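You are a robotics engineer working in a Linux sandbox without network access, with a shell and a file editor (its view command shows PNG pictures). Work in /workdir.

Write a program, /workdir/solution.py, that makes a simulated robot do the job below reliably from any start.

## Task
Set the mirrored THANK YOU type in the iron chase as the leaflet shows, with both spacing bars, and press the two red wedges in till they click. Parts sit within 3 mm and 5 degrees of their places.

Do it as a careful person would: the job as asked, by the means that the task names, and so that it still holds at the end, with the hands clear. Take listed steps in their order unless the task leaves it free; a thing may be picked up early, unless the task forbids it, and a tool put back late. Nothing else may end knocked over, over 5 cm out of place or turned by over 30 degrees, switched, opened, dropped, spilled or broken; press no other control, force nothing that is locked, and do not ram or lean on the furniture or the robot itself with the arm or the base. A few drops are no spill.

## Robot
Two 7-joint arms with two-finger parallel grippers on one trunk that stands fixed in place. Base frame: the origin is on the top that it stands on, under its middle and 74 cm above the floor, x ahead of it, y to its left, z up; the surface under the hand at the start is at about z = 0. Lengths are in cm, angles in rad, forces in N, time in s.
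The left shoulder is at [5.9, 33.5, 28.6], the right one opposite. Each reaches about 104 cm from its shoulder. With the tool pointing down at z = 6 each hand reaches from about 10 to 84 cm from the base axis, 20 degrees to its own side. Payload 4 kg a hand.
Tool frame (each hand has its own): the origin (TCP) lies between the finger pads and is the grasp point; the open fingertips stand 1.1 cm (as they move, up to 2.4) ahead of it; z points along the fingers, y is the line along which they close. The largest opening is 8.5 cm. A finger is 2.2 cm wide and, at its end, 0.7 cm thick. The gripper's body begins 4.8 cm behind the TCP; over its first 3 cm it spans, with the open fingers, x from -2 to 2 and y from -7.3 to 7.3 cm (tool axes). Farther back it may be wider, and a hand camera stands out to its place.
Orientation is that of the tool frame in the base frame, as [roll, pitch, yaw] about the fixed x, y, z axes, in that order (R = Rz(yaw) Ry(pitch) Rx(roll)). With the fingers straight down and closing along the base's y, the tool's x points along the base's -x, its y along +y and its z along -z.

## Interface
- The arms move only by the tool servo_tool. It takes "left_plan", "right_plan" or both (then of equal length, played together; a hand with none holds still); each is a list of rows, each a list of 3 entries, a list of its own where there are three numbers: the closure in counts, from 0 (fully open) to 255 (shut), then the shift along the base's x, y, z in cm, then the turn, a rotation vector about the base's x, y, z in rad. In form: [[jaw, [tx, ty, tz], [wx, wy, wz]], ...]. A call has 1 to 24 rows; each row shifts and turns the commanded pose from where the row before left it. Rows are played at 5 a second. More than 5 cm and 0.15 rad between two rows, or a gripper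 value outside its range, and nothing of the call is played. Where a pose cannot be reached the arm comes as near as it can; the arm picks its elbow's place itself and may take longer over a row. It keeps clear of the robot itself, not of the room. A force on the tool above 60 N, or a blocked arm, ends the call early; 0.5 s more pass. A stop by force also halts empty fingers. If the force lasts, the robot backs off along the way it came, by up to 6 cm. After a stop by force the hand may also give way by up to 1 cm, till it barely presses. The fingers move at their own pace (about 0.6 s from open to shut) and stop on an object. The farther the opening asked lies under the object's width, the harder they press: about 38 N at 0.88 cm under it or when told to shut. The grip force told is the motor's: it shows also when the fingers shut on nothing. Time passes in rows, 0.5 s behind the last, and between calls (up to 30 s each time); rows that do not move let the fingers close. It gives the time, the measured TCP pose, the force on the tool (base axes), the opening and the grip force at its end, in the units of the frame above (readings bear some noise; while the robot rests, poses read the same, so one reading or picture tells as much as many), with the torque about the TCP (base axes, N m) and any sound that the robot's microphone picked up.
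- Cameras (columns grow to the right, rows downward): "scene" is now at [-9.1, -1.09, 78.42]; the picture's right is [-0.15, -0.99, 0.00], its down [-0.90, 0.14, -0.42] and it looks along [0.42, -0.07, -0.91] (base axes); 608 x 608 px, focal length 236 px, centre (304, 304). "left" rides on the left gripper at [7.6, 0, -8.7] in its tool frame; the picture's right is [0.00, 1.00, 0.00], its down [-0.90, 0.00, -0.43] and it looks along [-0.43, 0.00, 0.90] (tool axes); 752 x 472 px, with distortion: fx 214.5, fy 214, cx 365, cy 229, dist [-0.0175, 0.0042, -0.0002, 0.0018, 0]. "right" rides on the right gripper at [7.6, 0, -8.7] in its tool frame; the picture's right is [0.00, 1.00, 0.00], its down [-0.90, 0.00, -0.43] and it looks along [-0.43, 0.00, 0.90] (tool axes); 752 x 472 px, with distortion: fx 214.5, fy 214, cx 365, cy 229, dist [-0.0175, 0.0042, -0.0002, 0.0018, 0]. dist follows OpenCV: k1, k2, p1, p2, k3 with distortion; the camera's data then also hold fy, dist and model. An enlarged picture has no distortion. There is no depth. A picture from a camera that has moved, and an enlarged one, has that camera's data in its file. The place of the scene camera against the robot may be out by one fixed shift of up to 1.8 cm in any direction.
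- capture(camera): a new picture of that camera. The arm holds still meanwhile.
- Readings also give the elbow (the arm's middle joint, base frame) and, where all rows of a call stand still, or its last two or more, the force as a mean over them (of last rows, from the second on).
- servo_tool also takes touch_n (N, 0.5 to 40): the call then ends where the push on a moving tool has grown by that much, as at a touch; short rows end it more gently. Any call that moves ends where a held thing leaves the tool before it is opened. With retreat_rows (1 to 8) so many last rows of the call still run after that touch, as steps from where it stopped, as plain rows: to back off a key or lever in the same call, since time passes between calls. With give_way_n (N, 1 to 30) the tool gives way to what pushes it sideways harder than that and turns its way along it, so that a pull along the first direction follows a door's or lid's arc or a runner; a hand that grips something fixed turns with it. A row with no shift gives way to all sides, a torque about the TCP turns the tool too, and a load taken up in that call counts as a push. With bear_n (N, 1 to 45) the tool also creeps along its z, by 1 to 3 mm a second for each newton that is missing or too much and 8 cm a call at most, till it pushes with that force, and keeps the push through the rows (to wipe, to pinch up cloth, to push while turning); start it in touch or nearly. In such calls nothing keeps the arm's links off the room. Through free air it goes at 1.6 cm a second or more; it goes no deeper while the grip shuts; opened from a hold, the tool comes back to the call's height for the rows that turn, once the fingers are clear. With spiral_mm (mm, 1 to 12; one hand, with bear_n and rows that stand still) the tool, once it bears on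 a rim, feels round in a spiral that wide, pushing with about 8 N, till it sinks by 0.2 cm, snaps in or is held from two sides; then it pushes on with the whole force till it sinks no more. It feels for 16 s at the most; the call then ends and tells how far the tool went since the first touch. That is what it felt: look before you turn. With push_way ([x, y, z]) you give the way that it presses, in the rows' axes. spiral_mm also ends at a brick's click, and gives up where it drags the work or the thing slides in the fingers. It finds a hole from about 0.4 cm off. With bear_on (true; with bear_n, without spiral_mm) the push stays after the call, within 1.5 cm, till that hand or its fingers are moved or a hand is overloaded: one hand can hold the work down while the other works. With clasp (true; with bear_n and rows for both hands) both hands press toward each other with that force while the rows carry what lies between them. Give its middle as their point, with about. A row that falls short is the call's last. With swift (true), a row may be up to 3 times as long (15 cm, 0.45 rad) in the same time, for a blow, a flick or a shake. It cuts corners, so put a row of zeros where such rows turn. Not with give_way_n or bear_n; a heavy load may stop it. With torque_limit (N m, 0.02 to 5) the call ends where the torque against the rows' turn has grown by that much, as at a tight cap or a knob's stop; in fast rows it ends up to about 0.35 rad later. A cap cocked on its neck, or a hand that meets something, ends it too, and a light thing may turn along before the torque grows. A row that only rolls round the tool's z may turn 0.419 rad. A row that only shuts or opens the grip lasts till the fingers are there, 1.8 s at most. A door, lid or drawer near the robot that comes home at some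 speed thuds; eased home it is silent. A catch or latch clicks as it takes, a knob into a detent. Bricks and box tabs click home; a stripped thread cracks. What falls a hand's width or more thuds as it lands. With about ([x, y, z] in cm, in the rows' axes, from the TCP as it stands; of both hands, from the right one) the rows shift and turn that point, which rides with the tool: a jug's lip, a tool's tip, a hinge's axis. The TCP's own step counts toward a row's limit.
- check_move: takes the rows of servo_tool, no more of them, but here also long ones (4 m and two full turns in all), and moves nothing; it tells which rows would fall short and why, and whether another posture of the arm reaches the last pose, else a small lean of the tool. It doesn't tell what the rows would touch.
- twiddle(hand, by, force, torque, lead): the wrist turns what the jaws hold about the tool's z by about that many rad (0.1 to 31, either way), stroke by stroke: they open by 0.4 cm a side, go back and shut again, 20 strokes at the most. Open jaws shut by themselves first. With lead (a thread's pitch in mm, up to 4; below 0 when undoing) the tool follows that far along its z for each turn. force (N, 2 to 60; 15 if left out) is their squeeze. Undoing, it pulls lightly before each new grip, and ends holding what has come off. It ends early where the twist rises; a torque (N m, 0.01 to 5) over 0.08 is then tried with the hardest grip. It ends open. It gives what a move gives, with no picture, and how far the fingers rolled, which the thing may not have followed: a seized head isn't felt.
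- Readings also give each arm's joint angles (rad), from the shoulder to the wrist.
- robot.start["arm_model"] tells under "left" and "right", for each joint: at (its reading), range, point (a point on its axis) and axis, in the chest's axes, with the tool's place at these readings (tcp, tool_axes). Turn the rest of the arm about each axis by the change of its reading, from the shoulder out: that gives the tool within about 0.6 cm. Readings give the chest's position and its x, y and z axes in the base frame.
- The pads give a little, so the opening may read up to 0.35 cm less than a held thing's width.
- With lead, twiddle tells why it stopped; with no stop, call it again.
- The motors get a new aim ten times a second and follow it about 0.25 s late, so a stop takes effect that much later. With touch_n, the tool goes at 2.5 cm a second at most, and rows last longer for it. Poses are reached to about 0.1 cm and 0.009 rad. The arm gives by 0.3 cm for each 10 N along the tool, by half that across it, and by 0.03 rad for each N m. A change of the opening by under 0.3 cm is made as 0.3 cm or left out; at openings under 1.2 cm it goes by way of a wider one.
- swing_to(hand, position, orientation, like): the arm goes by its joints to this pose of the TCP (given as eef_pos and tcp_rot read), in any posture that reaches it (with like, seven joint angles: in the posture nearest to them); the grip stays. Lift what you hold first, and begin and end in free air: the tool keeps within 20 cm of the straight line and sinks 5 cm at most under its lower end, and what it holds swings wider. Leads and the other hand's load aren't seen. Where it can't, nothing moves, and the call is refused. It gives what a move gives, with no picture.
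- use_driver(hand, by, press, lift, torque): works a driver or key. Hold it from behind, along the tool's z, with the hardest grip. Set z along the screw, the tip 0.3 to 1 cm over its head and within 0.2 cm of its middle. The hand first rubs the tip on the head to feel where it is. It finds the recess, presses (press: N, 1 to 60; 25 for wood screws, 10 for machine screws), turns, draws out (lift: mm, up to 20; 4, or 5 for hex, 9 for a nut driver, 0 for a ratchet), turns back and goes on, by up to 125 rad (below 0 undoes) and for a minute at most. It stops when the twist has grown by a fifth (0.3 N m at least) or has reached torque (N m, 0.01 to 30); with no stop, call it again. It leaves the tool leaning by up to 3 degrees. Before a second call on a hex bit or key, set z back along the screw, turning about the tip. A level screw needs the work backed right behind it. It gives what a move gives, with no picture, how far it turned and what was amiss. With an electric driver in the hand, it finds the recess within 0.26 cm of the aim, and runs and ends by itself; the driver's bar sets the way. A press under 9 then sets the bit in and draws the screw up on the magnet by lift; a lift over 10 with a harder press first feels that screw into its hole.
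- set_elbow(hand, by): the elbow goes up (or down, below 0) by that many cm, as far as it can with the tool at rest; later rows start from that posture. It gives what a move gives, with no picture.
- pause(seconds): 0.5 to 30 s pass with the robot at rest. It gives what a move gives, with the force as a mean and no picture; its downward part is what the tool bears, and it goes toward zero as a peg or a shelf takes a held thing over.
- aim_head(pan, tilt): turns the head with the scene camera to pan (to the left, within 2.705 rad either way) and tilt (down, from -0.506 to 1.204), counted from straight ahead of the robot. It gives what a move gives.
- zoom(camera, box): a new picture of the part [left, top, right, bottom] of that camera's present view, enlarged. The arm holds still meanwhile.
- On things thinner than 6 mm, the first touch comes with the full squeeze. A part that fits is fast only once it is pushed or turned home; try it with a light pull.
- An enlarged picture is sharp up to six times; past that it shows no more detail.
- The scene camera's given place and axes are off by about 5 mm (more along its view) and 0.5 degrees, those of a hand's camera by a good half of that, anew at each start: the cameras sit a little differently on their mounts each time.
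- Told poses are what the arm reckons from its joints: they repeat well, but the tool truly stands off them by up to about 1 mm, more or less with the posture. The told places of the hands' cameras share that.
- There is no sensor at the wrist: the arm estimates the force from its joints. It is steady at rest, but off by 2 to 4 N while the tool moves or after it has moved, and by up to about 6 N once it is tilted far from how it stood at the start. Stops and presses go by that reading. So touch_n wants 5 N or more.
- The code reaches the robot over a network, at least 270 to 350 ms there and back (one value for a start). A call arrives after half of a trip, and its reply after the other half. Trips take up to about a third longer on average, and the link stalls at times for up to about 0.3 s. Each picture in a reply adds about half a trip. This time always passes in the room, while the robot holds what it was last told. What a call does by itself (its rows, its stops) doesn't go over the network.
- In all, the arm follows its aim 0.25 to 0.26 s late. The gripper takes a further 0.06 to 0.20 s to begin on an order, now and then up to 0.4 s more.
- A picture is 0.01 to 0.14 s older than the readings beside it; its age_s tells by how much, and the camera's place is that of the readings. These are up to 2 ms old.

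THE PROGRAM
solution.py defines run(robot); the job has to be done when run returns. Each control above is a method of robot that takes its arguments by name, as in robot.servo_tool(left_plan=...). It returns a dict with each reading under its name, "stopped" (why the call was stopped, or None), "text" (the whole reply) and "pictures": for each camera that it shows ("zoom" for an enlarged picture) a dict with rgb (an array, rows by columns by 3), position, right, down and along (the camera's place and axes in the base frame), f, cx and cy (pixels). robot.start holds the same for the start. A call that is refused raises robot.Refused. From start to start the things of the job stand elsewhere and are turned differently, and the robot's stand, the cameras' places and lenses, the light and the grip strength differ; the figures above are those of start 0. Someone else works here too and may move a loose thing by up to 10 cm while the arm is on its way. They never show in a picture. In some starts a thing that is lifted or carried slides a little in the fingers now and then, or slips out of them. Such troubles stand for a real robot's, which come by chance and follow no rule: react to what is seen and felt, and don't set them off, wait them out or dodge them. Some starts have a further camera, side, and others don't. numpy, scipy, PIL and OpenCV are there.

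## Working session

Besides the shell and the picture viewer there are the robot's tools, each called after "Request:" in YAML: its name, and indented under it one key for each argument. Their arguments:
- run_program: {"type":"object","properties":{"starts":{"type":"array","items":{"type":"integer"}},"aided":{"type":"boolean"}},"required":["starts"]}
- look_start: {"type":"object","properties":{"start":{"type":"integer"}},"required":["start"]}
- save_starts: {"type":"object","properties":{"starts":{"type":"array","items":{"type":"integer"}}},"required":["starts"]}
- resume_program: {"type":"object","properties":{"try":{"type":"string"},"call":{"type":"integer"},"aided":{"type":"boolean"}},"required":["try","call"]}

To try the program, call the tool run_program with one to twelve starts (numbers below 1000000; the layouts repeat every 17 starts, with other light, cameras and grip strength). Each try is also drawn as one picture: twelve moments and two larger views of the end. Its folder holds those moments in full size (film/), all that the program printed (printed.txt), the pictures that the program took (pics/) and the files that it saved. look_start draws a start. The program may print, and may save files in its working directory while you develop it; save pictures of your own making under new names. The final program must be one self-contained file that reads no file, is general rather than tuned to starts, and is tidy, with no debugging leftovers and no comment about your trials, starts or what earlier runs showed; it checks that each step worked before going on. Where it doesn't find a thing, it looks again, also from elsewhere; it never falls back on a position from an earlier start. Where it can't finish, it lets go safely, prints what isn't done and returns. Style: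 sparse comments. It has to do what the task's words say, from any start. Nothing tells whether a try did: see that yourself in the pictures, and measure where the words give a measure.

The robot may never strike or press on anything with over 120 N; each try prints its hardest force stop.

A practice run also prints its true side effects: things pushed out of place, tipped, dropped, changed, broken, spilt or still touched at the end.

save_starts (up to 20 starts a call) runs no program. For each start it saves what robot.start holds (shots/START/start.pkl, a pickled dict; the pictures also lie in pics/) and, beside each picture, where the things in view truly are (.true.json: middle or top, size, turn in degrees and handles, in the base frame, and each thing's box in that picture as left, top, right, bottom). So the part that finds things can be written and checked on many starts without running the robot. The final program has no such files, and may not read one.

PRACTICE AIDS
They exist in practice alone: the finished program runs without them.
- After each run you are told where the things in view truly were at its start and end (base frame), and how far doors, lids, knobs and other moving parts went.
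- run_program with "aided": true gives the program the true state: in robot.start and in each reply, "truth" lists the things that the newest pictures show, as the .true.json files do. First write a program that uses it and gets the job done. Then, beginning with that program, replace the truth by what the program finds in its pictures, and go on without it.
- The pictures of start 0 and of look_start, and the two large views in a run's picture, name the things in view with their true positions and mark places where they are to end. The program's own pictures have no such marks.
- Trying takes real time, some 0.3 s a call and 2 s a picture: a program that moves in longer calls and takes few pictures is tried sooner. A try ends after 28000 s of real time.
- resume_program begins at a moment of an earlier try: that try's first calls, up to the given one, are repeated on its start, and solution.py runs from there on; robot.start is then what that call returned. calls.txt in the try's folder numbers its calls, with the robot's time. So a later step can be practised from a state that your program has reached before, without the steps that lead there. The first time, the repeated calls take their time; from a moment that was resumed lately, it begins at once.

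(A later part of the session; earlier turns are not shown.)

Request:
run_program:
  starts: [52,54,51]

```text
start 52: the program ran to its end; ended at 1536 s after 883 calls; force stops 0; side effects: none; picture: runs/023_start52/film.png
truly, at the start (base frame, cm): iron chase middle [31.5, -2.8, 0.9], turned -92.0 degrees; letter t block middle [15.2, -24.8, 1.2], turned -26.0 degrees; letter h block middle [14.0, 7.9, 1.2], turned -7.0 degrees; letter a block middle [41.5, -16.8, 1.2], turned -57.0 degrees; letter n block middle [31.9, 9.3, 1.2], turned 88.0 degrees; letter k block middle [39.7, 24.8, 1.2], turned -18.0 degrees; star block middle [30.4, 26.7, 1.2], turned -89.0 degrees; letter y block middle [39.0, -23.8, 1.2], turned 179.0 degrees; letter o block middle [40.6, 15.7, 1.2], turned 81.0 degrees; letter u block middle [28.2, -16.2, 1.2], turned -85.0 degrees; heart block middle [13.5, -5.4, 1.2], turned 18.0 degrees; spacing bar middle [29.5, 17.0, 0.7], turned -149.0 degrees; spacing bar middle [47.5, -4.6, 0.7], turned 57.0 degrees; red wedge middle [32.3, -28.6, 1.1], turned -26.0 degrees; red wedge middle [46.5, -25.4, 1.1], turned 19.0 degrees; leaflet middle [63.4, -4.5, 13.3], turned -90.0 degrees
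truly, at the end (base frame, cm): iron chase middle [31.5, -2.8, 0.9], turned -92.0 degrees; letter t block middle [35.9, -8.3, 2.0], turned -92.0 degrees; letter h block middle [36.0, -5.5, 2.0], turned -92.0 degrees; letter a block middle [36.1, -2.8, 2.0], turned -92.0 degrees; letter n block middle [18.2, 13.6, 1.2], turned 159.0 degrees; letter k block middle [34.5, -20.3, 1.2], turned -131.0 degrees; star block middle [30.4, 26.7, 1.2], turned -89.0 degrees; letter y block middle [39.0, -23.9, 1.2], turned 178.0 degrees; letter o block middle [40.6, 15.7, 1.2], turned 81.0 degrees; letter u block middle [28.2, -16.2, 1.2], turned -85.0 degrees; heart block middle [31.4, 2.5, 2.0], turned -92.0 degrees; spacing bar middle [33.6, -2.8, 1.5], turned -93.0 degrees; spacing bar middle [47.5, -4.6, 0.7], turned 57.0 degrees; red wedge middle [32.3, -28.6, 1.1], turned -26.0 degrees; red wedge middle [46.5, -25.4, 1.1], turned 19.0 degrees; stamp handle middle [42.0, -50.0, 3.8], turned 90.0 degrees
Not set: K, N, U, O, Y, star, bar, wedge, wedge.
1535.4  END ['K', 'N', 'U', 'O', 'Y', 'star', 'bar', 'wedge', 'wedge']

start 54: the program ran to its end; ended at 1647 s after 982 calls; force stops 0; side effects: none; picture: runs/023_start54/film.png
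truly, at the start (base frame, cm): iron chase middle [31.1, 56.4, 0.9], turned -90.0 degrees; letter t block middle [34.2, 28.3, 1.2], turned 113.0 degrees; letter h block middle [36.7, 43.7, 1.2], turned -14.0 degrees; letter a block middle [41.2, 33.9, 1.2], turned 166.0 degrees; letter n block middle [39.9, 74.3, 1.2], turned -46.0 degrees; letter k block middle [31.3, 81.3, 1.2], turned 159.0 degrees; star block middle [16.0, 71.9, 1.2], turned -9.0 degrees; letter y block middle [16.4, 54.4, 1.2], turned -102.0 degrees; letter o block middle [38.4, 84.0, 1.2], turned 48.0 degrees; letter u block middle [16.3, 64.0, 1.2], turned -54.0 degrees; heart block middle [26.8, 75.0, 1.2], turned -74.0 degrees; spacing bar middle [52.7, 82.5, 0.7], turned -12.0 degrees; spacing bar middle [43.6, 50.1, 0.7], turned -93.0 degrees; red wedge middle [43.7, 63.8, 1.1], turned 77.0 degrees; red wedge middle [24.8, 37.6, 1.1], turned -163.0 degrees; stamp handle middle [42.0, 10.0, 3.8], turned 90.0 degrees
truly, at the end (base frame, cm): iron chase middle [31.1, 56.4, 0.9], turned -90.0 degrees; letter t block middle [26.9, 61.6, 2.5], turned -177.0 degrees; letter h block middle [35.7, 53.7, 2.0], turned 90.0 degrees; letter a block middle [35.7, 56.5, 2.0], turned -90.0 degrees; letter n block middle [30.7, 46.7, 2.1], turned -38.0 degrees; letter k block middle [35.7, 61.6, 2.0], turned -90.0 degrees; star block middle [16.0, 71.9, 1.2], turned -9.0 degrees; letter y block middle [16.4, 54.4, 1.2], turned -102.0 degrees; letter o block middle [38.4, 84.0, 1.2], turned 48.0 degrees; letter u block middle [16.3, 64.0, 1.2], turned -54.0 degrees; heart block middle [29.0, 70.1, 1.2], turned -90.0 degrees; spacing bar middle [17.0, 84.0, 0.7], turned 90.0 degrees; spacing bar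 middle [33.2, 56.4, 1.5], turned 90.0 degrees; red wedge middle [43.7, 63.8, 1.1], turned 77.0 degrees; red wedge middle [24.8, 37.6, 1.1], turned -163.0 degrees; label feeder middle [43.1, -60.5, 3.8], turned -90.0 degrees
Not set: N, T, heart, U, O, Y, star, bar, wedge, wedge.
1646.6  END ['N', 'T', 'heart', 'U', 'O', 'Y', 'star', 'bar', 'wedge', 'wedge']

start 51: the program ran to its end; ended at 1878 s after 1046 calls; force stops 0; side effects: none; picture: runs/023_start51/film.png
truly, at the start (base frame, cm): iron chase middle [33.9, -4.0, 0.9], turned 180.0 degrees; letter t block middle [13.8, -3.9, 1.2], turned 67.0 degrees; letter h block middle [23.3, 11.8, 1.2], turned -14.0 degrees; letter a block middle [16.3, -20.6, 1.2], turned -99.0 degrees; letter n block middle [33.0, 16.2, 1.2], turned -32.0 degrees; letter k block middle [21.4, 24.6, 1.2], turned -148.0 degrees; star block middle [27.2, 20.4, 1.2], turned -167.0 degrees; letter y block middle [21.0, -15.4, 1.2], turned -172.0 degrees; letter o block middle [17.9, 30.4, 1.2], turned 47.0 degrees; letter u block middle [45.8, -30.0, 1.2], turned -119.0 degrees; heart block middle [38.2, -21.0, 1.2], turned -176.0 degrees; spacing bar middle [41.1, 16.7, 0.7], turned -88.0 degrees; spacing bar middle [47.2, 17.4, 0.7], turned -100.0 degrees; red wedge middle [29.7, -29.1, 1.1], turned 3.0 degrees; red wedge middle [46.8, -2.6, 1.1], turned -40.0 degrees; stamp handle middle [48.0, -39.0, 3.8], turned 90.0 degrees
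truly, at the end (base frame, cm): iron chase middle [33.9, -4.0, 0.9], turned 180.0 degrees; letter t block middle [28.7, -8.6, 2.0], turned 180.0 degrees; letter h block middle [31.2, -8.6, 2.0], turned 0.0 degrees; letter a block middle [33.9, -8.6, 2.0], turned 180.0 degrees; letter n block middle [36.6, -8.6, 2.0], turned 0.0 degrees; letter k block middle [39.2, -8.6, 2.0], turned 180.0 degrees; star block middle [27.2, 20.4, 1.2], turned -167.0 degrees; letter y block middle [21.0, -15.4, 1.2], turned -172.0 degrees; letter o block middle [17.9, 30.4, 1.2], turned 47.0 degrees; letter u block middle [45.8, -30.0, 1.2], turned -119.0 degrees; heart block middle [39.1, -3.6, 2.0], turned 180.0 degrees; spacing bar middle [23.8, -0.7, 0.7], turned -92.0 degrees; spacing bar middle [33.9, -6.1, 1.5], turned 180.0 degrees; red wedge middle [29.7, -29.1, 1.1], turned 3.0 degrees; red wedge middle [46.8, -2.6, 1.1], turned -39.0 degrees; stamp handle middle [42.0, -50.0, 3.8], turned 90.0 degrees
Not set: U, O, Y, star, bar, wedge, wedge.
1877.7  END ['U', 'O', 'Y', 'star', 'bar', 'wedge', 'wedge']
```

```bash
cd /workdir; ls; ls runs | tail -8; wc -l src/*.py; cat dev/tr.sh dev/lg.sh dev/b.sh
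```

```text
dev
ov.py
ov0.png
ov1.png
pics
runs
shots
solution.py
src
src_bak1
src_bak2
src_bak3
start0
t.png
t2.png
020_start54
020_start55
021_start38
021_start52
022_start52
023_start51
023_start52
023_start54
   91 src/a_base.py
  153 src/b_shapes.py
  256 src/c_vision.py
  136 src/d_table.py
  317 src/e_arm.py
  296 src/f_bench.py
  478 src/g_job.py
 1727 total
#!/bin/bash
# troubles only
for r in "$@"; do echo "== $r"; grep -v -E "^ *[0-9]+ +[0-9.]+~" $r/log.txt | grep -E "TROUBLE|check:|worst|  go |ELBOW|HEARD|pressed|miss|gone|leg|stop:|via|again|END" | grep -v "changed by as much" | sed 's/would fall short//' | cut -c1-175; done
#!/bin/bash
# lg.sh rundir : main log lines
grep -v -E "^ *[0-9]+ +[0-9.]+~" $1/log.txt | grep -v -E "found|  view|  chase None" | cut -c1-${2:-170}
#!/bin/bash
cd /workdir; cat src/*.py dev/dbg.py > solution.py; python3 -c "
import ast;ast.parse(open('/workdir/solution.py').read())"
```

```bash
cd /workdir; cat src/a_base.py src/b_shapes.py src/c_vision.py
```

```text
"""Set the mirrored THANK YOU type in the iron chase and lock it with the two wedges.

Lengths are in cm and angles in rad. Poses are 4 x 4 matrices.
"""
import contextlib
import copy
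import functools
import itertools
import math
import re

import cv2
import numpy as np
from numpy.lib.stride_tricks import sliding_window_view
from scipy.ndimage import gaussian_filter1d
from scipy.optimize import least_squares
from scipy.spatial.transform import Rotation

UP = np.array([0.0, 0.0, 1.0])


# ---------------------------------------------------------------- geometry

def turn(vector):
    return cv2.Rodrigues(np.array(vector, float))[0]


def rotvec(matrix):
    return Rotation.from_matrix(matrix).as_rotvec()


def pose(place=(0, 0, 0), axes=None, yaw=0.0):
    result = np.eye(4)
    result[:3, :3] = turn(UP * yaw) if axes is None else axes
    result[:3, 3] = place
    return result


def offset(six):
    return pose(six[:3], turn(six[3:6]))


def shifted(frame, by):
    return pose(frame[:3, 3] + by, frame[:3, :3])


def inverse(frame):
    return pose(-frame[:3, :3].T @ frame[:3, 3], frame[:3, :3].T)


def carry(frame, points):
    return np.asarray(points, float) @ frame[:3, :3].T + frame[:3, 3]


def heading(frame):
    return math.atan2(frame[1, 0], frame[0, 0])


def slant(frame):
    return math.acos(min(1.0, abs(frame[2, 2])))


def twist(first, second):
    return float(np.linalg.norm(rotvec(first[:3, :3] @ second[:3, :3].T)))


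def wrap(angle):
    return (angle + math.pi) % math.tau - math.pi


def gap(first, second):
    return float(np.linalg.norm(first[:2, 3] - second[:2, 3]))


def on_level(point, eye, z):
    """Where the sight line through a point meets a level."""
    return eye + (point - eye) * (z - eye[2]) / (point[..., 2:] - eye[2])


def rectangle(width, depth):
    return np.array([[-1, -1], [1, -1], [1, 1], [-1, 1]]) * [width / 2, depth / 2]


def box(xs, ys, zs):
    return np.array(list(itertools.product(xs, ys, zs)), float)


def lifted(points, z):
    points = np.asarray(points, float)
    return np.concatenate([points, np.full(points.shape[:-1] + (1,), z)], -1)


# ---------------------------------------------------------------- the things

# Each kind of edge has a tone (a mix of log colours) that rises toward its inside.
WARM, GLYPH, IRON, CREASE = range(4)
TONES = np.float32([[1, -0.5, -0.5], [-1.4, 0.5, 0.5], [0, -1, 0], [0.34, 0.33, 0.33]])
EDGE_FLOOR = np.float32([0.015, 0.025, 0.03, 0.02])
EDGE_WEIGHT = np.float32([1.0, 1.0, 1.0, 0.4])
MOUNT_SLACK = np.array([0.1, 0.1, 0.1, 0.002, 0.002, 0.002])
ON_TABLE = np.array([1, 1, 1e-3, 1e-4, 1e-4, 0.2])
ROUGH = np.array([1, 1, 0.5, 0.015, 0.015, 0.2])
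ASKEW = np.array([1, 1, 1, 0.3, 0.3, 0.3])

FLOOR, RIM = 0.8, 1.8
INNER_X, HEAD_Y, TONGUE_Y, NOTCH_Y = 6.53, 6.29, -5.48, -6.28
NOTCH_X = (1.97, 5.03)
BLOCK_DEPTH, SHOULDER, TYPE_HIGH = 3.4, 2.05, 2.3


class Prism:
    """Upright walls over closed outlines that have their material on the left; a taper thins the foot in x and y."""

    def __init__(self, outlines, low, high, kind, spacing, walls=True, trim=0.06, taper=None):
        self.outlines = [np.array(o, float) for o in outlines]
        self.low, self.high, self.kind, self.walls, self.taper = low, high, kind, walls, taper
        points, ways = [], []
        for outline in self.outlines:
            for a, b in zip(outline, np.roll(outline, -1, 0)):
                length = np.linalg.norm(b - a)
                count = max(1, round((length - 2 * trim) / spacing))
                along = trim + (np.arange(count) + 0.5) / count * (length - 2 * trim)
                points += [a + (b - a) * s / length for s in along]
                ways += [(b - a) / length] * count
        self.points, self.ways = np.array(points), np.array(ways)
        self.cover = np.zeros((360, 360), np.uint8)
        cv2.fillPoly(self.cover, [np.int32(o * 20 + 180.5) for o in self.outlines], 1)
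        self.cover = cv2.erode(self.cover, np.ones((3, 3), np.uint8))

    def hides(self, points, eye):
        share = (self.high - points[:, 2:]) / (eye[2] - points[:, 2:])
        index = np.clip((points[:, :2] + share * (eye - points)[:, :2]) * 20 + 180.5, 0, 359).astype(int)
        return (share[:, 0] > 1e-6) & (self.cover[index[:, 1], index[:, 0]] > 0)

    def edges(self, eye):
        sight = eye[:2] - self.points
        facing = (sight[:, 0] * self.ways[:, 1] - sight[:, 1] * self.ways[:, 0]) / (eye[2] - self.high)
        points = lifted(self.points, self.high)
        points[facing > 0, 2] = self.low
        if self.taper:
            foot = facing > np.abs(self.ways[:, ::-1]) @ self.taper / self.low
            points[foot] = lifted(self.points[foot] * (1 - self.taper / self.points.max(0)), 0)
        ways, kinds = lifted(self.ways, 0), np.full(len(points), self.kind)
        crease = (facing * (self.high - self.low) > 0.25) & self.walls
        return (np.r_[points, lifted(self.points[crease], self.high)], np.r_[ways, ways[crease]],
                np.r_[kinds, np.full(crease.sum(), CREASE)])


class Shape:
    def __init__(self, name, size, prisms, symmetry=1, least_seen=0.6):
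        self.name, self.size, self.prisms = name, np.array(size), prisms
        self.symmetry, self.least_seen = symmetry, least_seen
        self.height, self.neighbours, self.upright = size[2], [], self
        self.radius = math.hypot(size[0], size[1]) / 2
        self.corners = box((-size[0] / 2, size[0] / 2), (-size[1] / 2, size[1] / 2), (0, size[2]))

    def edges(self, eye):
        points, ways, kinds = (np.concatenate(part) for part in zip(*(p.edges(eye) for p in self.prisms)))
        keep = ~np.any([p.hides(points, eye) for p in self.prisms], 0)
        for other, into in self.neighbours:
            keep &= ~other.covers(carry(into, points), carry(into, eye))
        return points[keep], ways[keep], kinds[keep]

    def covers(self, points, eye):
        """Which points lie against this shape or behind it."""
        if self.prisms[0].kind == IRON:
            return self.prisms[0].hides(points, eye)
        body = self.size * [0.5, 0.5, 0] + [0.12, 0.12, self.prisms[0].high + 0.05]
        limits = (np.array([body * [-1, -1, 0] - UP, body])[:, None] - points) / (eye - points + 1e-9)
        behind = np.maximum(limits.min(0).max(1), 0) < limits.max(0).min(1)
        return behind | self.prisms[-1].hides(points, eye)

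    def among(self, frame, others):
        """This shape at a pose where other (shape, pose) pairs hide some of its edges."""
        nested = copy.copy(self)
        nested.neighbours = [(other, inverse(place) @ frame) for other, place in others]
        return nested

    def hull(self, margin=0.0):
        return self.corners + margin * np.sign(self.corners) * [1, 1, 0]

    def tumbled(self):
        """The plain boxes that this part shows when it lies on a side or on its face. Rolls about x bring it up."""
        width, depth, height = *self.size[:2], self.prisms[0].high
        sizes = [(width, height, depth), (depth, height, width), (depth, width, self.height)]
        boxes = [Shape(self.name, size, [Prism([rectangle(*size[:2])], 0, size[2], WARM, 0.16)], 2)
                 for size in (sizes if width < 4 else sizes[:1])]
        for plain in boxes:
            plain.upright = self
        return boxes


def chase_shape():
    near, far = NOTCH_X
    side = [(INNER_X, HEAD_Y), (INNER_X, TONGUE_Y), (far, TONGUE_Y), (far, NOTCH_Y), (near, NOTCH_Y), (near, TONGUE_Y)]
    opening = side + [(-x, y) for x, y in side[::-1]]
    iron = Prism([rectangle(16.0, 15.4), opening], FLOOR, RIM, IRON, 0.25, trim=0.15)
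    return Shape("chase", (16.8, 16.2, RIM), [iron], least_seen=0.25)


def mirrored(half):
    return half + [(-x, y) for x, y in half[::-1] if x]


def spun(half):
    return half + [(-x, -y) for x, y in half]


def bowl(x, y, radius):
    return [(x - radius * (1 - math.sin(a)), y + radius * (1 - math.cos(a))) for a in np.linspace(0, math.pi / 2, 5)]


def ring(x, y, radius):
    lower = bowl(x, -y, radius)
    return mirrored(lower + [(u, -v) for u, v in lower[::-1]])


def block_shape(name, width, *outlines, symmetry=1):
    body = Prism([rectangle(width, BLOCK_DEPTH)], 0, SHOULDER, WARM, 0.16)
    face = Prism(outlines, SHOULDER, TYPE_HIGH, GLYPH, 0.14, walls=False)
    return Shape(name, (width, BLOCK_DEPTH, TYPE_HIGH), [body, face], symmetry)


CHASE = chase_shape()
BLOCKS = {shape.name: shape for shape in (
    block_shape("T", 2.36, mirrored([(0.3, -1.5), (0.3, 0.9), (1.01, 0.9), (1.01, 1.5)])),
    block_shape("H", 2.61, mirrored([(0.53, -0.3), (0.53, -1.5), (1.13, -1.5), (1.13, 1.5), (0.53, 1.5), (0.53, 0.3)]),
                symmetry=2),
    block_shape("A", 2.81, mirrored([(0.48, -0.96), (0.63, -1.5), (1.24, -1.5), (0.41, 1.5)]),
                [(0, 0.73), (0.33, -0.45), (-0.33, -0.45)]),
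    block_shape("N", 2.69, spun([(0.57, 0.38), (0.57, -1.5), (1.17, -1.5), (1.17, 1.5), (0.55, 1.5)]), symmetry=2),
    block_shape("K", 2.46, [(1.07, -1.5), (1.07, 1.5), (0.47, 1.5), (0.47, 0.27), (-0.44, 1.5), (-1.1, 1.5),
                            (-0.3, 0.28), (-1.1, -1.5), (-0.47, -1.5), (0.11, -0.3), (0.47, -0.79), (0.47, -1.5)]),
    block_shape("star", 2.5, [(r * math.sin(a), r * math.cos(a) - 0.1) for r, a in
                              zip(itertools.cycle((1.13, 0.48)), -np.arange(10) * math.pi / 5)]),
    block_shape("Y", 2.76, mirrored([(0.3, -1.5), (0.3, -0.2), (1.25, 1.5), (0.59, 1.5), (0, 0.5)])),
    block_shape("O", 2.63, ring(1.15, 1.5, 0.84), ring(0.55, 0.9, 0.24)[::-1], symmetry=2),
    block_shape("U", 2.44, mirrored(bowl(1.05, -1.5, 0.84) + [(1.05, 1.5), (0.45, 1.5)] + bowl(0.45, -0.9, 0.24)[::-1])),
    block_shape("heart", 2.6, mirrored([(0, -1.12), (0.2, -0.81), (0.94, 0), (1.08, 0.42), (0.94, 0.85),
                                         (0.57, 1.05), (0.22, 0.95), (0, 0.69)])),
)}
BAR = Shape("bar", (12.93, 1.6, 1.3), [Prism([rectangle(12.93, 1.6)], 0, 1.3, WARM, 0.2)], 2)
WEDGE = Shape("wedge", (3.0, 2.4, 2.2), [Prism([rectangle(3.0, 2.4)], 0.9, 2.2, WARM, 0.12, taper=(0.1, 0.2))], 2)

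# ---------------------------------------------------------------- pictures

class Picture:
    def __init__(self, data):
        self.rgb = data["rgb"].astype(np.float32)
        axes = Rotation.from_matrix(np.stack([data[k] for k in ("right", "down", "along")], 1))
        self.camera = self.told = pose(data["position"], axes.as_matrix())
        self.focal = data["f"]
        self.centre = np.array([data["cx"], data["cy"]]) - 0.5
        self.size = np.array(self.rgb.shape[1::-1])
        self.hidden = np.zeros(self.rgb.shape[:2], np.uint8)

    @property
    def eye(self):
        return self.camera[:3, 3]

    def project(self, points, camera=None):
        local = carry(inverse(self.camera if camera is None else camera), points)
        return local[..., :2] / np.maximum(local[..., 2:], 1e-3) * self.focal + self.centre

    def scale(self, point):
        return self.focal / np.linalg.norm(point - self.eye)

    def sample(self, pixels, image=None):
        pixels = np.clip(pixels, -9, 9999).astype(np.float32)
        return cv2.remap(self.rgb if image is None else image, pixels, None, cv2.INTER_LINEAR,
                         borderMode=cv2.BORDER_REPLICATE)

    def hide(self, solids):
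        for corners in solids:
            pixels = np.clip(self.project(corners), -3e4, 3e4).astype(np.int32)
            cv2.fillConvexPoly(self.hidden, cv2.convexHull(pixels), 1)
        self.hidden = cv2.dilate(self.hidden, np.ones((5, 5), np.uint8))

    def shows(self, pixels, border=4):
        inside = np.all((pixels >= border) & (pixels < self.size - border), -1)
        index = np.clip(pixels, 0, self.size - 1).astype(int)
        return inside & (self.hidden[index[..., 1], index[..., 0]] == 0)

    def holds(self, points):
        pixels = self.project(points)
        return bool(np.all((pixels >= 0) & (pixels < self.size)))

    def plan_view(self, plane, half, cell):
        """Resample the square round a plane's origin as seen from straight above it."""
        steps = np.arange(-half, half + 1) * cell
        pixels = self.project(carry(plane, lifted(np.stack(np.meshgrid(steps, steps), -1), 0)))
        blur = 0.4 * cell * self.scale(plane[:3, 3])
        source = cv2.GaussianBlur(self.rgb, (0, 0), blur) if blur > 0.6 else self.rgb
        return self.sample(pixels, source), pixels


def tones(rgb):
    return np.log(rgb + 12) @ TONES.T


def coarse_match(picture, shapes, guess, reach, swing, cell=0.1):
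    """Slide and turn each shape's outline over the picture. Gives (score, shape, pose), best first."""
    level = shapes[0].height
    plane = guess @ pose((0, 0, level))
    slide = int(math.ceil(reach / cell))
    half = slide + int((max(s.radius for s in shapes) + 2.5) / cell)
    view, pixels = picture.plan_view(plane, half, cell)
    seen = picture.shows(pixels)
    tone = cv2.GaussianBlur(tones(view), (0, 0), 0.8)
    slope = np.stack([cv2.Sobel(tone, -1, 1, 0), cv2.Sobel(tone, -1, 0, 1)], -1) / 8
    slope /= np.linalg.norm(slope, axis=-1, keepdims=True) + EDGE_FLOOR[:, None]
    angles = np.arange(24) * math.tau / 24
    fit = np.einsum("yxkd,db->kbyx", slope, np.float32([np.cos(angles), np.sin(angles)]))
    fit[CREASE] = np.abs(fit[CREASE])
    fit = np.where(seen, np.maximum(fit, 0) ** 2, np.float32(0.2)).astype(np.float32)
    windows = sliding_window_view(fit, (2 * slide + 1,) * 2, (2, 3))
    eye = carry(inverse(guess), picture.eye)
    found = []
    for shape in shapes:
        span = min(swing, math.pi / shape.symmetry)
        count = 2 * int(math.ceil(span * shape.radius / (1.6 * cell))) + 1
        best = (-1.0, shape, guess)
        for yaw in np.linspace(-span, span, count):
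            frame = pose(yaw=yaw)
            points, tangents, kinds = shape.edges(carry(inverse(frame), eye))
            if len(points) < 8:
                continue
            keep = np.linspace(0, len(points) - 1, min(len(points), 110)).astype(int)
            ends = carry(frame, [points[keep], points[keep] + 0.01 * tangents[keep]])
            flat = eye[:2] + (ends[..., :2] - eye[:2]) * (eye[2] - level) / (eye[2] - ends[..., 2:])
            way = flat[1] - flat[0]
            bins = np.rint(np.arctan2(way[:, 0], -way[:, 1]) * 24 / math.tau).astype(int) % 24
            at = np.clip(np.rint(flat[0] / cell).astype(int) + half - slide, 0, 2 * (half - slide))
            score = np.tensordot(EDGE_WEIGHT[kinds[keep]], windows[kinds[keep], bins, at[:, 1], at[:, 0]], 1)
            score /= EDGE_WEIGHT[kinds[keep]].sum()
            row, column = np.unravel_index(score.argmax(), score.shape)
            if score[row, column] > best[0]:
                place = ((column - slide) * cell, (row - slide) * cell, 0)
                best = (float(score[row, column]), shape, guess @ pose(place, yaw=yaw))
        found.append(best)
    return sorted(found, key=lambda item: -item[0])


def trace_edges(picture, shape, frame, reach):
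    """Look for each model edge point along its normal in the picture."""
    points, tangents, kinds = shape.edges(carry(inverse(frame), picture.eye))
    pixels = picture.project(carry(frame, points))
    keep = picture.shows(pixels)
    if keep.sum() < 8:
        return None
    points, tangents, kinds, pixels = points[keep], tangents[keep], kinds[keep], pixels[keep]
    way = picture.project(carry(frame, points + 0.01 * tangents)) - pixels
    way /= np.linalg.norm(way, axis=1, keepdims=True) + 1e-9
    inward = way[:, ::-1] * [1, -1]
    steps = np.arange(-int(2 * reach) - 6, int(2 * reach) + 7) / 2
    lines = pixels[:, None] + steps[:, None] * inward[:, None]
    spread = np.clip(0.03 * picture.scale(frame[:3, 3]), 0.5, 2.5)
    profile = np.mean([picture.sample(lines + k * spread * way[:, None]) for k in (-1, -0.5, 0, 0.5, 1)], 0)
    strength = np.linalg.norm(gaussian_filter1d(profile, 1.6, 1, order=1), axis=2)
    strength /= np.sqrt(profile.mean((1, 2))[:, None] + 10)
    rise = gaussian_filter1d(tones(profile), 3.0, 1, order=1)[np.arange(len(kinds)), :, kinds]
    gate = np.where(kinds[:, None] == CREASE, 1, np.clip(rise / 0.008, 0, 1))
    peak = (strength >= np.roll(strength, 1, 1)) & (strength > np.roll(strength, -1, 1))
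    merit = np.sqrt(strength) * gate * peak * np.exp(-0.5 * (steps / reach) ** 2) * (np.abs(steps) <= reach)
    best, rows = np.clip(merit.argmax(1), 1, len(steps) - 2), np.arange(len(kinds))
    before, top, after = (strength[rows, best + k] for k in (-1, 0, 1))
    shift = steps[best] + 0.25 * (before - after) / np.minimum(before - 2 * top + after, -1e-6)
    hit = (merit[rows, best] > 0) & (top * gate[rows, best] > 0.07)
    washed_out = profile[..., :2].min((1, 2)) > 235
    return dict(points=points[hit], pixels=(pixels + shift[:, None] * inward)[hit], normals=inward[hit],
                kinds=kinds[hit], tried=kinds[hit | ~washed_out])


def edge_errors(picture, frame, edges, camera=None):
    return np.sum((picture.project(carry(frame, edges["points"]), camera) - edges["pixels"]) * edges["normals"], 1)


class Sighting:
    def __init__(self, shape, frame, support, picture, edges):
        self.shape, self.pose, self.support, self.picture, self.edges = shape, frame, support, picture, edges


def fine_fit(picture, shape, guess, slack, start=None, first=0.16):
    """Fit a pose to the picture's edges; slack is how far it may stray from the guess, in six axes."""
    scale = picture.scale(guess[:3, 3])
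    change = np.zeros(6)
    if start is not None:
        lead = inverse(guess) @ start
        change = np.r_[lead[:3, 3], rotvec(lead[:3, :3])]
    for reach in (first, 0.6 * first, 0.06, 0.04):
        reach = max(reach * scale, 1.6)
        edges = trace_edges(picture, shape, guess @ offset(change), reach)
        if edges is None or len(edges["points"]) < 8:
            return Sighting(shape, guess, 0.0, picture, None)
        for _ in range(4):
            errors = edge_errors(picture, guess @ offset(change), edges)
            slopes = np.stack([edge_errors(picture, guess @ offset(change + 1e-4 * e), edges) - errors
                               for e in np.eye(6)], 1) / 1e-4
            weights = EDGE_WEIGHT[edges["kinds"]] / (1 + (errors / (0.3 * reach)) ** 2) / max(1, 0.3 * reach) ** 2
            stiffness = 1 / np.square(slack)
            change -= np.linalg.solve(slopes.T * weights @ slopes + np.diag(stiffness),
                                      slopes.T @ (weights * errors) + stiffness * change)
    frame = guess @ offset(change)
    close = np.abs(edge_errors(picture, frame, edges)) < max(0.9, 0.022 * scale)
    support = EDGE_WEIGHT[edges["kinds"][close]].sum() / EDGE_WEIGHT[edges["tried"]].sum()
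    total = len(shape.edges(carry(inverse(frame), picture.eye))[0])
    support *= min(1.0, len(edges["tried"]) / (shape.least_seen * total))
    return Sighting(shape, frame, float(support), picture, edges)


def fit_mount(sightings, mount):
    """Find how a hand camera sits on its mount from several sightings of one thing at rest."""
    first = sightings[0].pose
    rest = pose([*first[:2, 3], 0], yaw=heading(first))

    def errors(x):
        frame = rest @ offset([x[6], x[7], x[8], 0, 0, x[9]])
        parts = [edge_errors(s.picture, frame, s.edges, s.picture.told @ offset(x[:6])) for s in sightings]
        soft = np.concatenate(parts)
        soft = np.sign(soft) * np.sqrt(np.log1p(soft ** 2) + 0.01 * np.abs(soft))
        return np.r_[soft, x[:6] / MOUNT_SLACK, x[8] / 0.005]

    x = least_squares(errors, np.r_[mount, np.zeros(4)], x_scale=np.r_[MOUNT_SLACK, 0.1, 0.1, 0.1, 0.01]).x
    return x[:6], rest @ offset([x[6], x[7], x[8], 0, 0, x[9]])


def locate(picture, shape, guess, reach, swing=0.12, slack=ON_TABLE, first=0.16):
    """Find a shape within some reach of where it is expected, trying other heights and leans if need be."""
    cell = 0.1 if shape.radius < 4 else 0.15
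    leads = [sign * slack[k] * np.eye(6)[k] for k in (2, 3, 4) if slack[k] > 0.1 for sign in (-1, 1)]
    best = fine_fit(picture, shape, guess, slack, None, 0.1)
    for lead in [np.zeros(6)] + leads:
        if best.support >= 0.85:
            break
        start = coarse_match(picture, [shape], guess @ offset(lead), reach, swing, cell)[0][2]
        fit = fine_fit(picture, shape, guess, slack, start, first)
        if fit.support > best.support + 0.06:
            best = fit
    return best


def colours(sighting, points):
    return sighting.picture.sample(sighting.picture.project(carry(sighting.pose, points))[None])[0]


def has_its_colour(sighting):
    shape = sighting.shape
    grid = np.linspace(-0.4, 0.4, 7)
    top = colours(sighting, box(grid, grid, (1,)) * shape.size)
    redness = np.median(np.log(top + 12) @ [1, -1.5, 0.5])
    low, high = {BAR: (0.08, 0.55), WEDGE: (0.12, 9)}.get(shape.upright, (-9, 0.5))
    return low < redness < high and (shape is shape.upright or np.percentile(tones(top)[:, WARM], 10) > 0.08)


def identify(picture, place, reach=1.5, slack=ON_TABLE):
    """The part that stands near a place, as far as the picture tells."""
    guess = pose(place)
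    options = (coarse_match(picture, list(BLOCKS.values()), guess, reach, math.pi)[:3]
               + coarse_match(picture, [WEDGE], guess, reach, math.pi)
               + coarse_match(picture, [BAR], guess, 6.5, math.pi, 0.2))
    fits = [fine_fit(picture, shape, frame, slack, first=0.25 if shape is BAR else 0.16)
            for score, shape, frame in options if score > 0.3]
    log("    id", place[:2], [(o[1].name, round(o[0], 2)) for o in options], [(s.shape.name, round(s.support, 2)) for s in fits], level=2)  #DBG
    return max(filter(has_its_colour, fits), key=lambda s: s.support, default=None)


def warm_spots(picture, place, reach):
    """Where there is something of wood or red near a place."""
    plane, half = pose([*place[:2], 2.5]), int(reach / 0.25)
    view, pixels = picture.plan_view(plane, half, 0.25)
    warm = cv2.GaussianBlur(np.float32((tones(view)[..., WARM] > 0.12) & picture.shows(pixels)), (0, 0), 4)
    tops = (warm >= cv2.dilate(warm, np.ones((13, 13), np.uint8))) & (warm > 0.15)
    return carry(plane, lifted(np.argwhere(tops)[:, ::-1] - half, 0) * 0.25)


def find_fallen(picture, shape, place):
    """A part near a place that may lean, stand on something or lie on its side."""
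    reach, cell = (6.5, 0.2) if shape is BAR else (2.0, 0.12)
    leans = [pose(axes=turn(angle * np.array([math.cos(way), math.sin(way), 0])))
             for angle, count in ((0, 1), (0.35, 6), (0.7, 12)) for way in np.arange(count) * math.tau / count]
    guesses = [pose([*place[:2], shape.height + 0.9]) @ lean @ pose(-UP * shape.height) for lean in leans]
    options = sorted((coarse_match(picture, [shape], g, reach, math.pi, cell)[0] for g in guesses), key=lambda o: -o[0])
    fits = [fine_fit(picture, shape, fine_fit(picture, shape, frame, ASKEW, first=0.25).pose, ASKEW)
            for score, _, frame in options[:8] if score > 0.3]
    for body, level in itertools.product([shape] + shape.tumbled, (0, FLOOR, RIM)):
        guess = pose([*on_level(place, picture.eye, level + body.height)[:2], level])
        fits.append(fine_fit(picture, body, coarse_match(picture, [body], guess, reach, math.pi, cell)[0][2], ON_TABLE))
    log("    fallen", place[:2], [(s.shape.size.tolist() if s.shape is not shape else ps(s.pose), round(s.support, 2)) for s in sorted(fits, key=lambda s: -s.support)[:3]], level=2)  #DBG
    fits = [s for s in fits if has_its_colour(s) and carry(s.pose, s.shape.corners)[:, 2].min() > -0.5]
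    return max(fits, key=lambda s: s.support - 0.2 * slant(s.pose), default=None)


def find_chase(picture, place, shape=CHASE, reach=3.0):
    score, _, frame = coarse_match(picture, [shape], pose(place), reach, math.pi, 0.25)[0]
    log("    chase?", place[:2], score, level=2)  #DBG
    if score < 0.3:
        return None
    return max((locate(picture, shape, frame @ pose(yaw=k * math.pi / 2), 0.8, 0.03, ROUGH, 0.3) for k in range(4)),
               key=lambda s: s.support)
```

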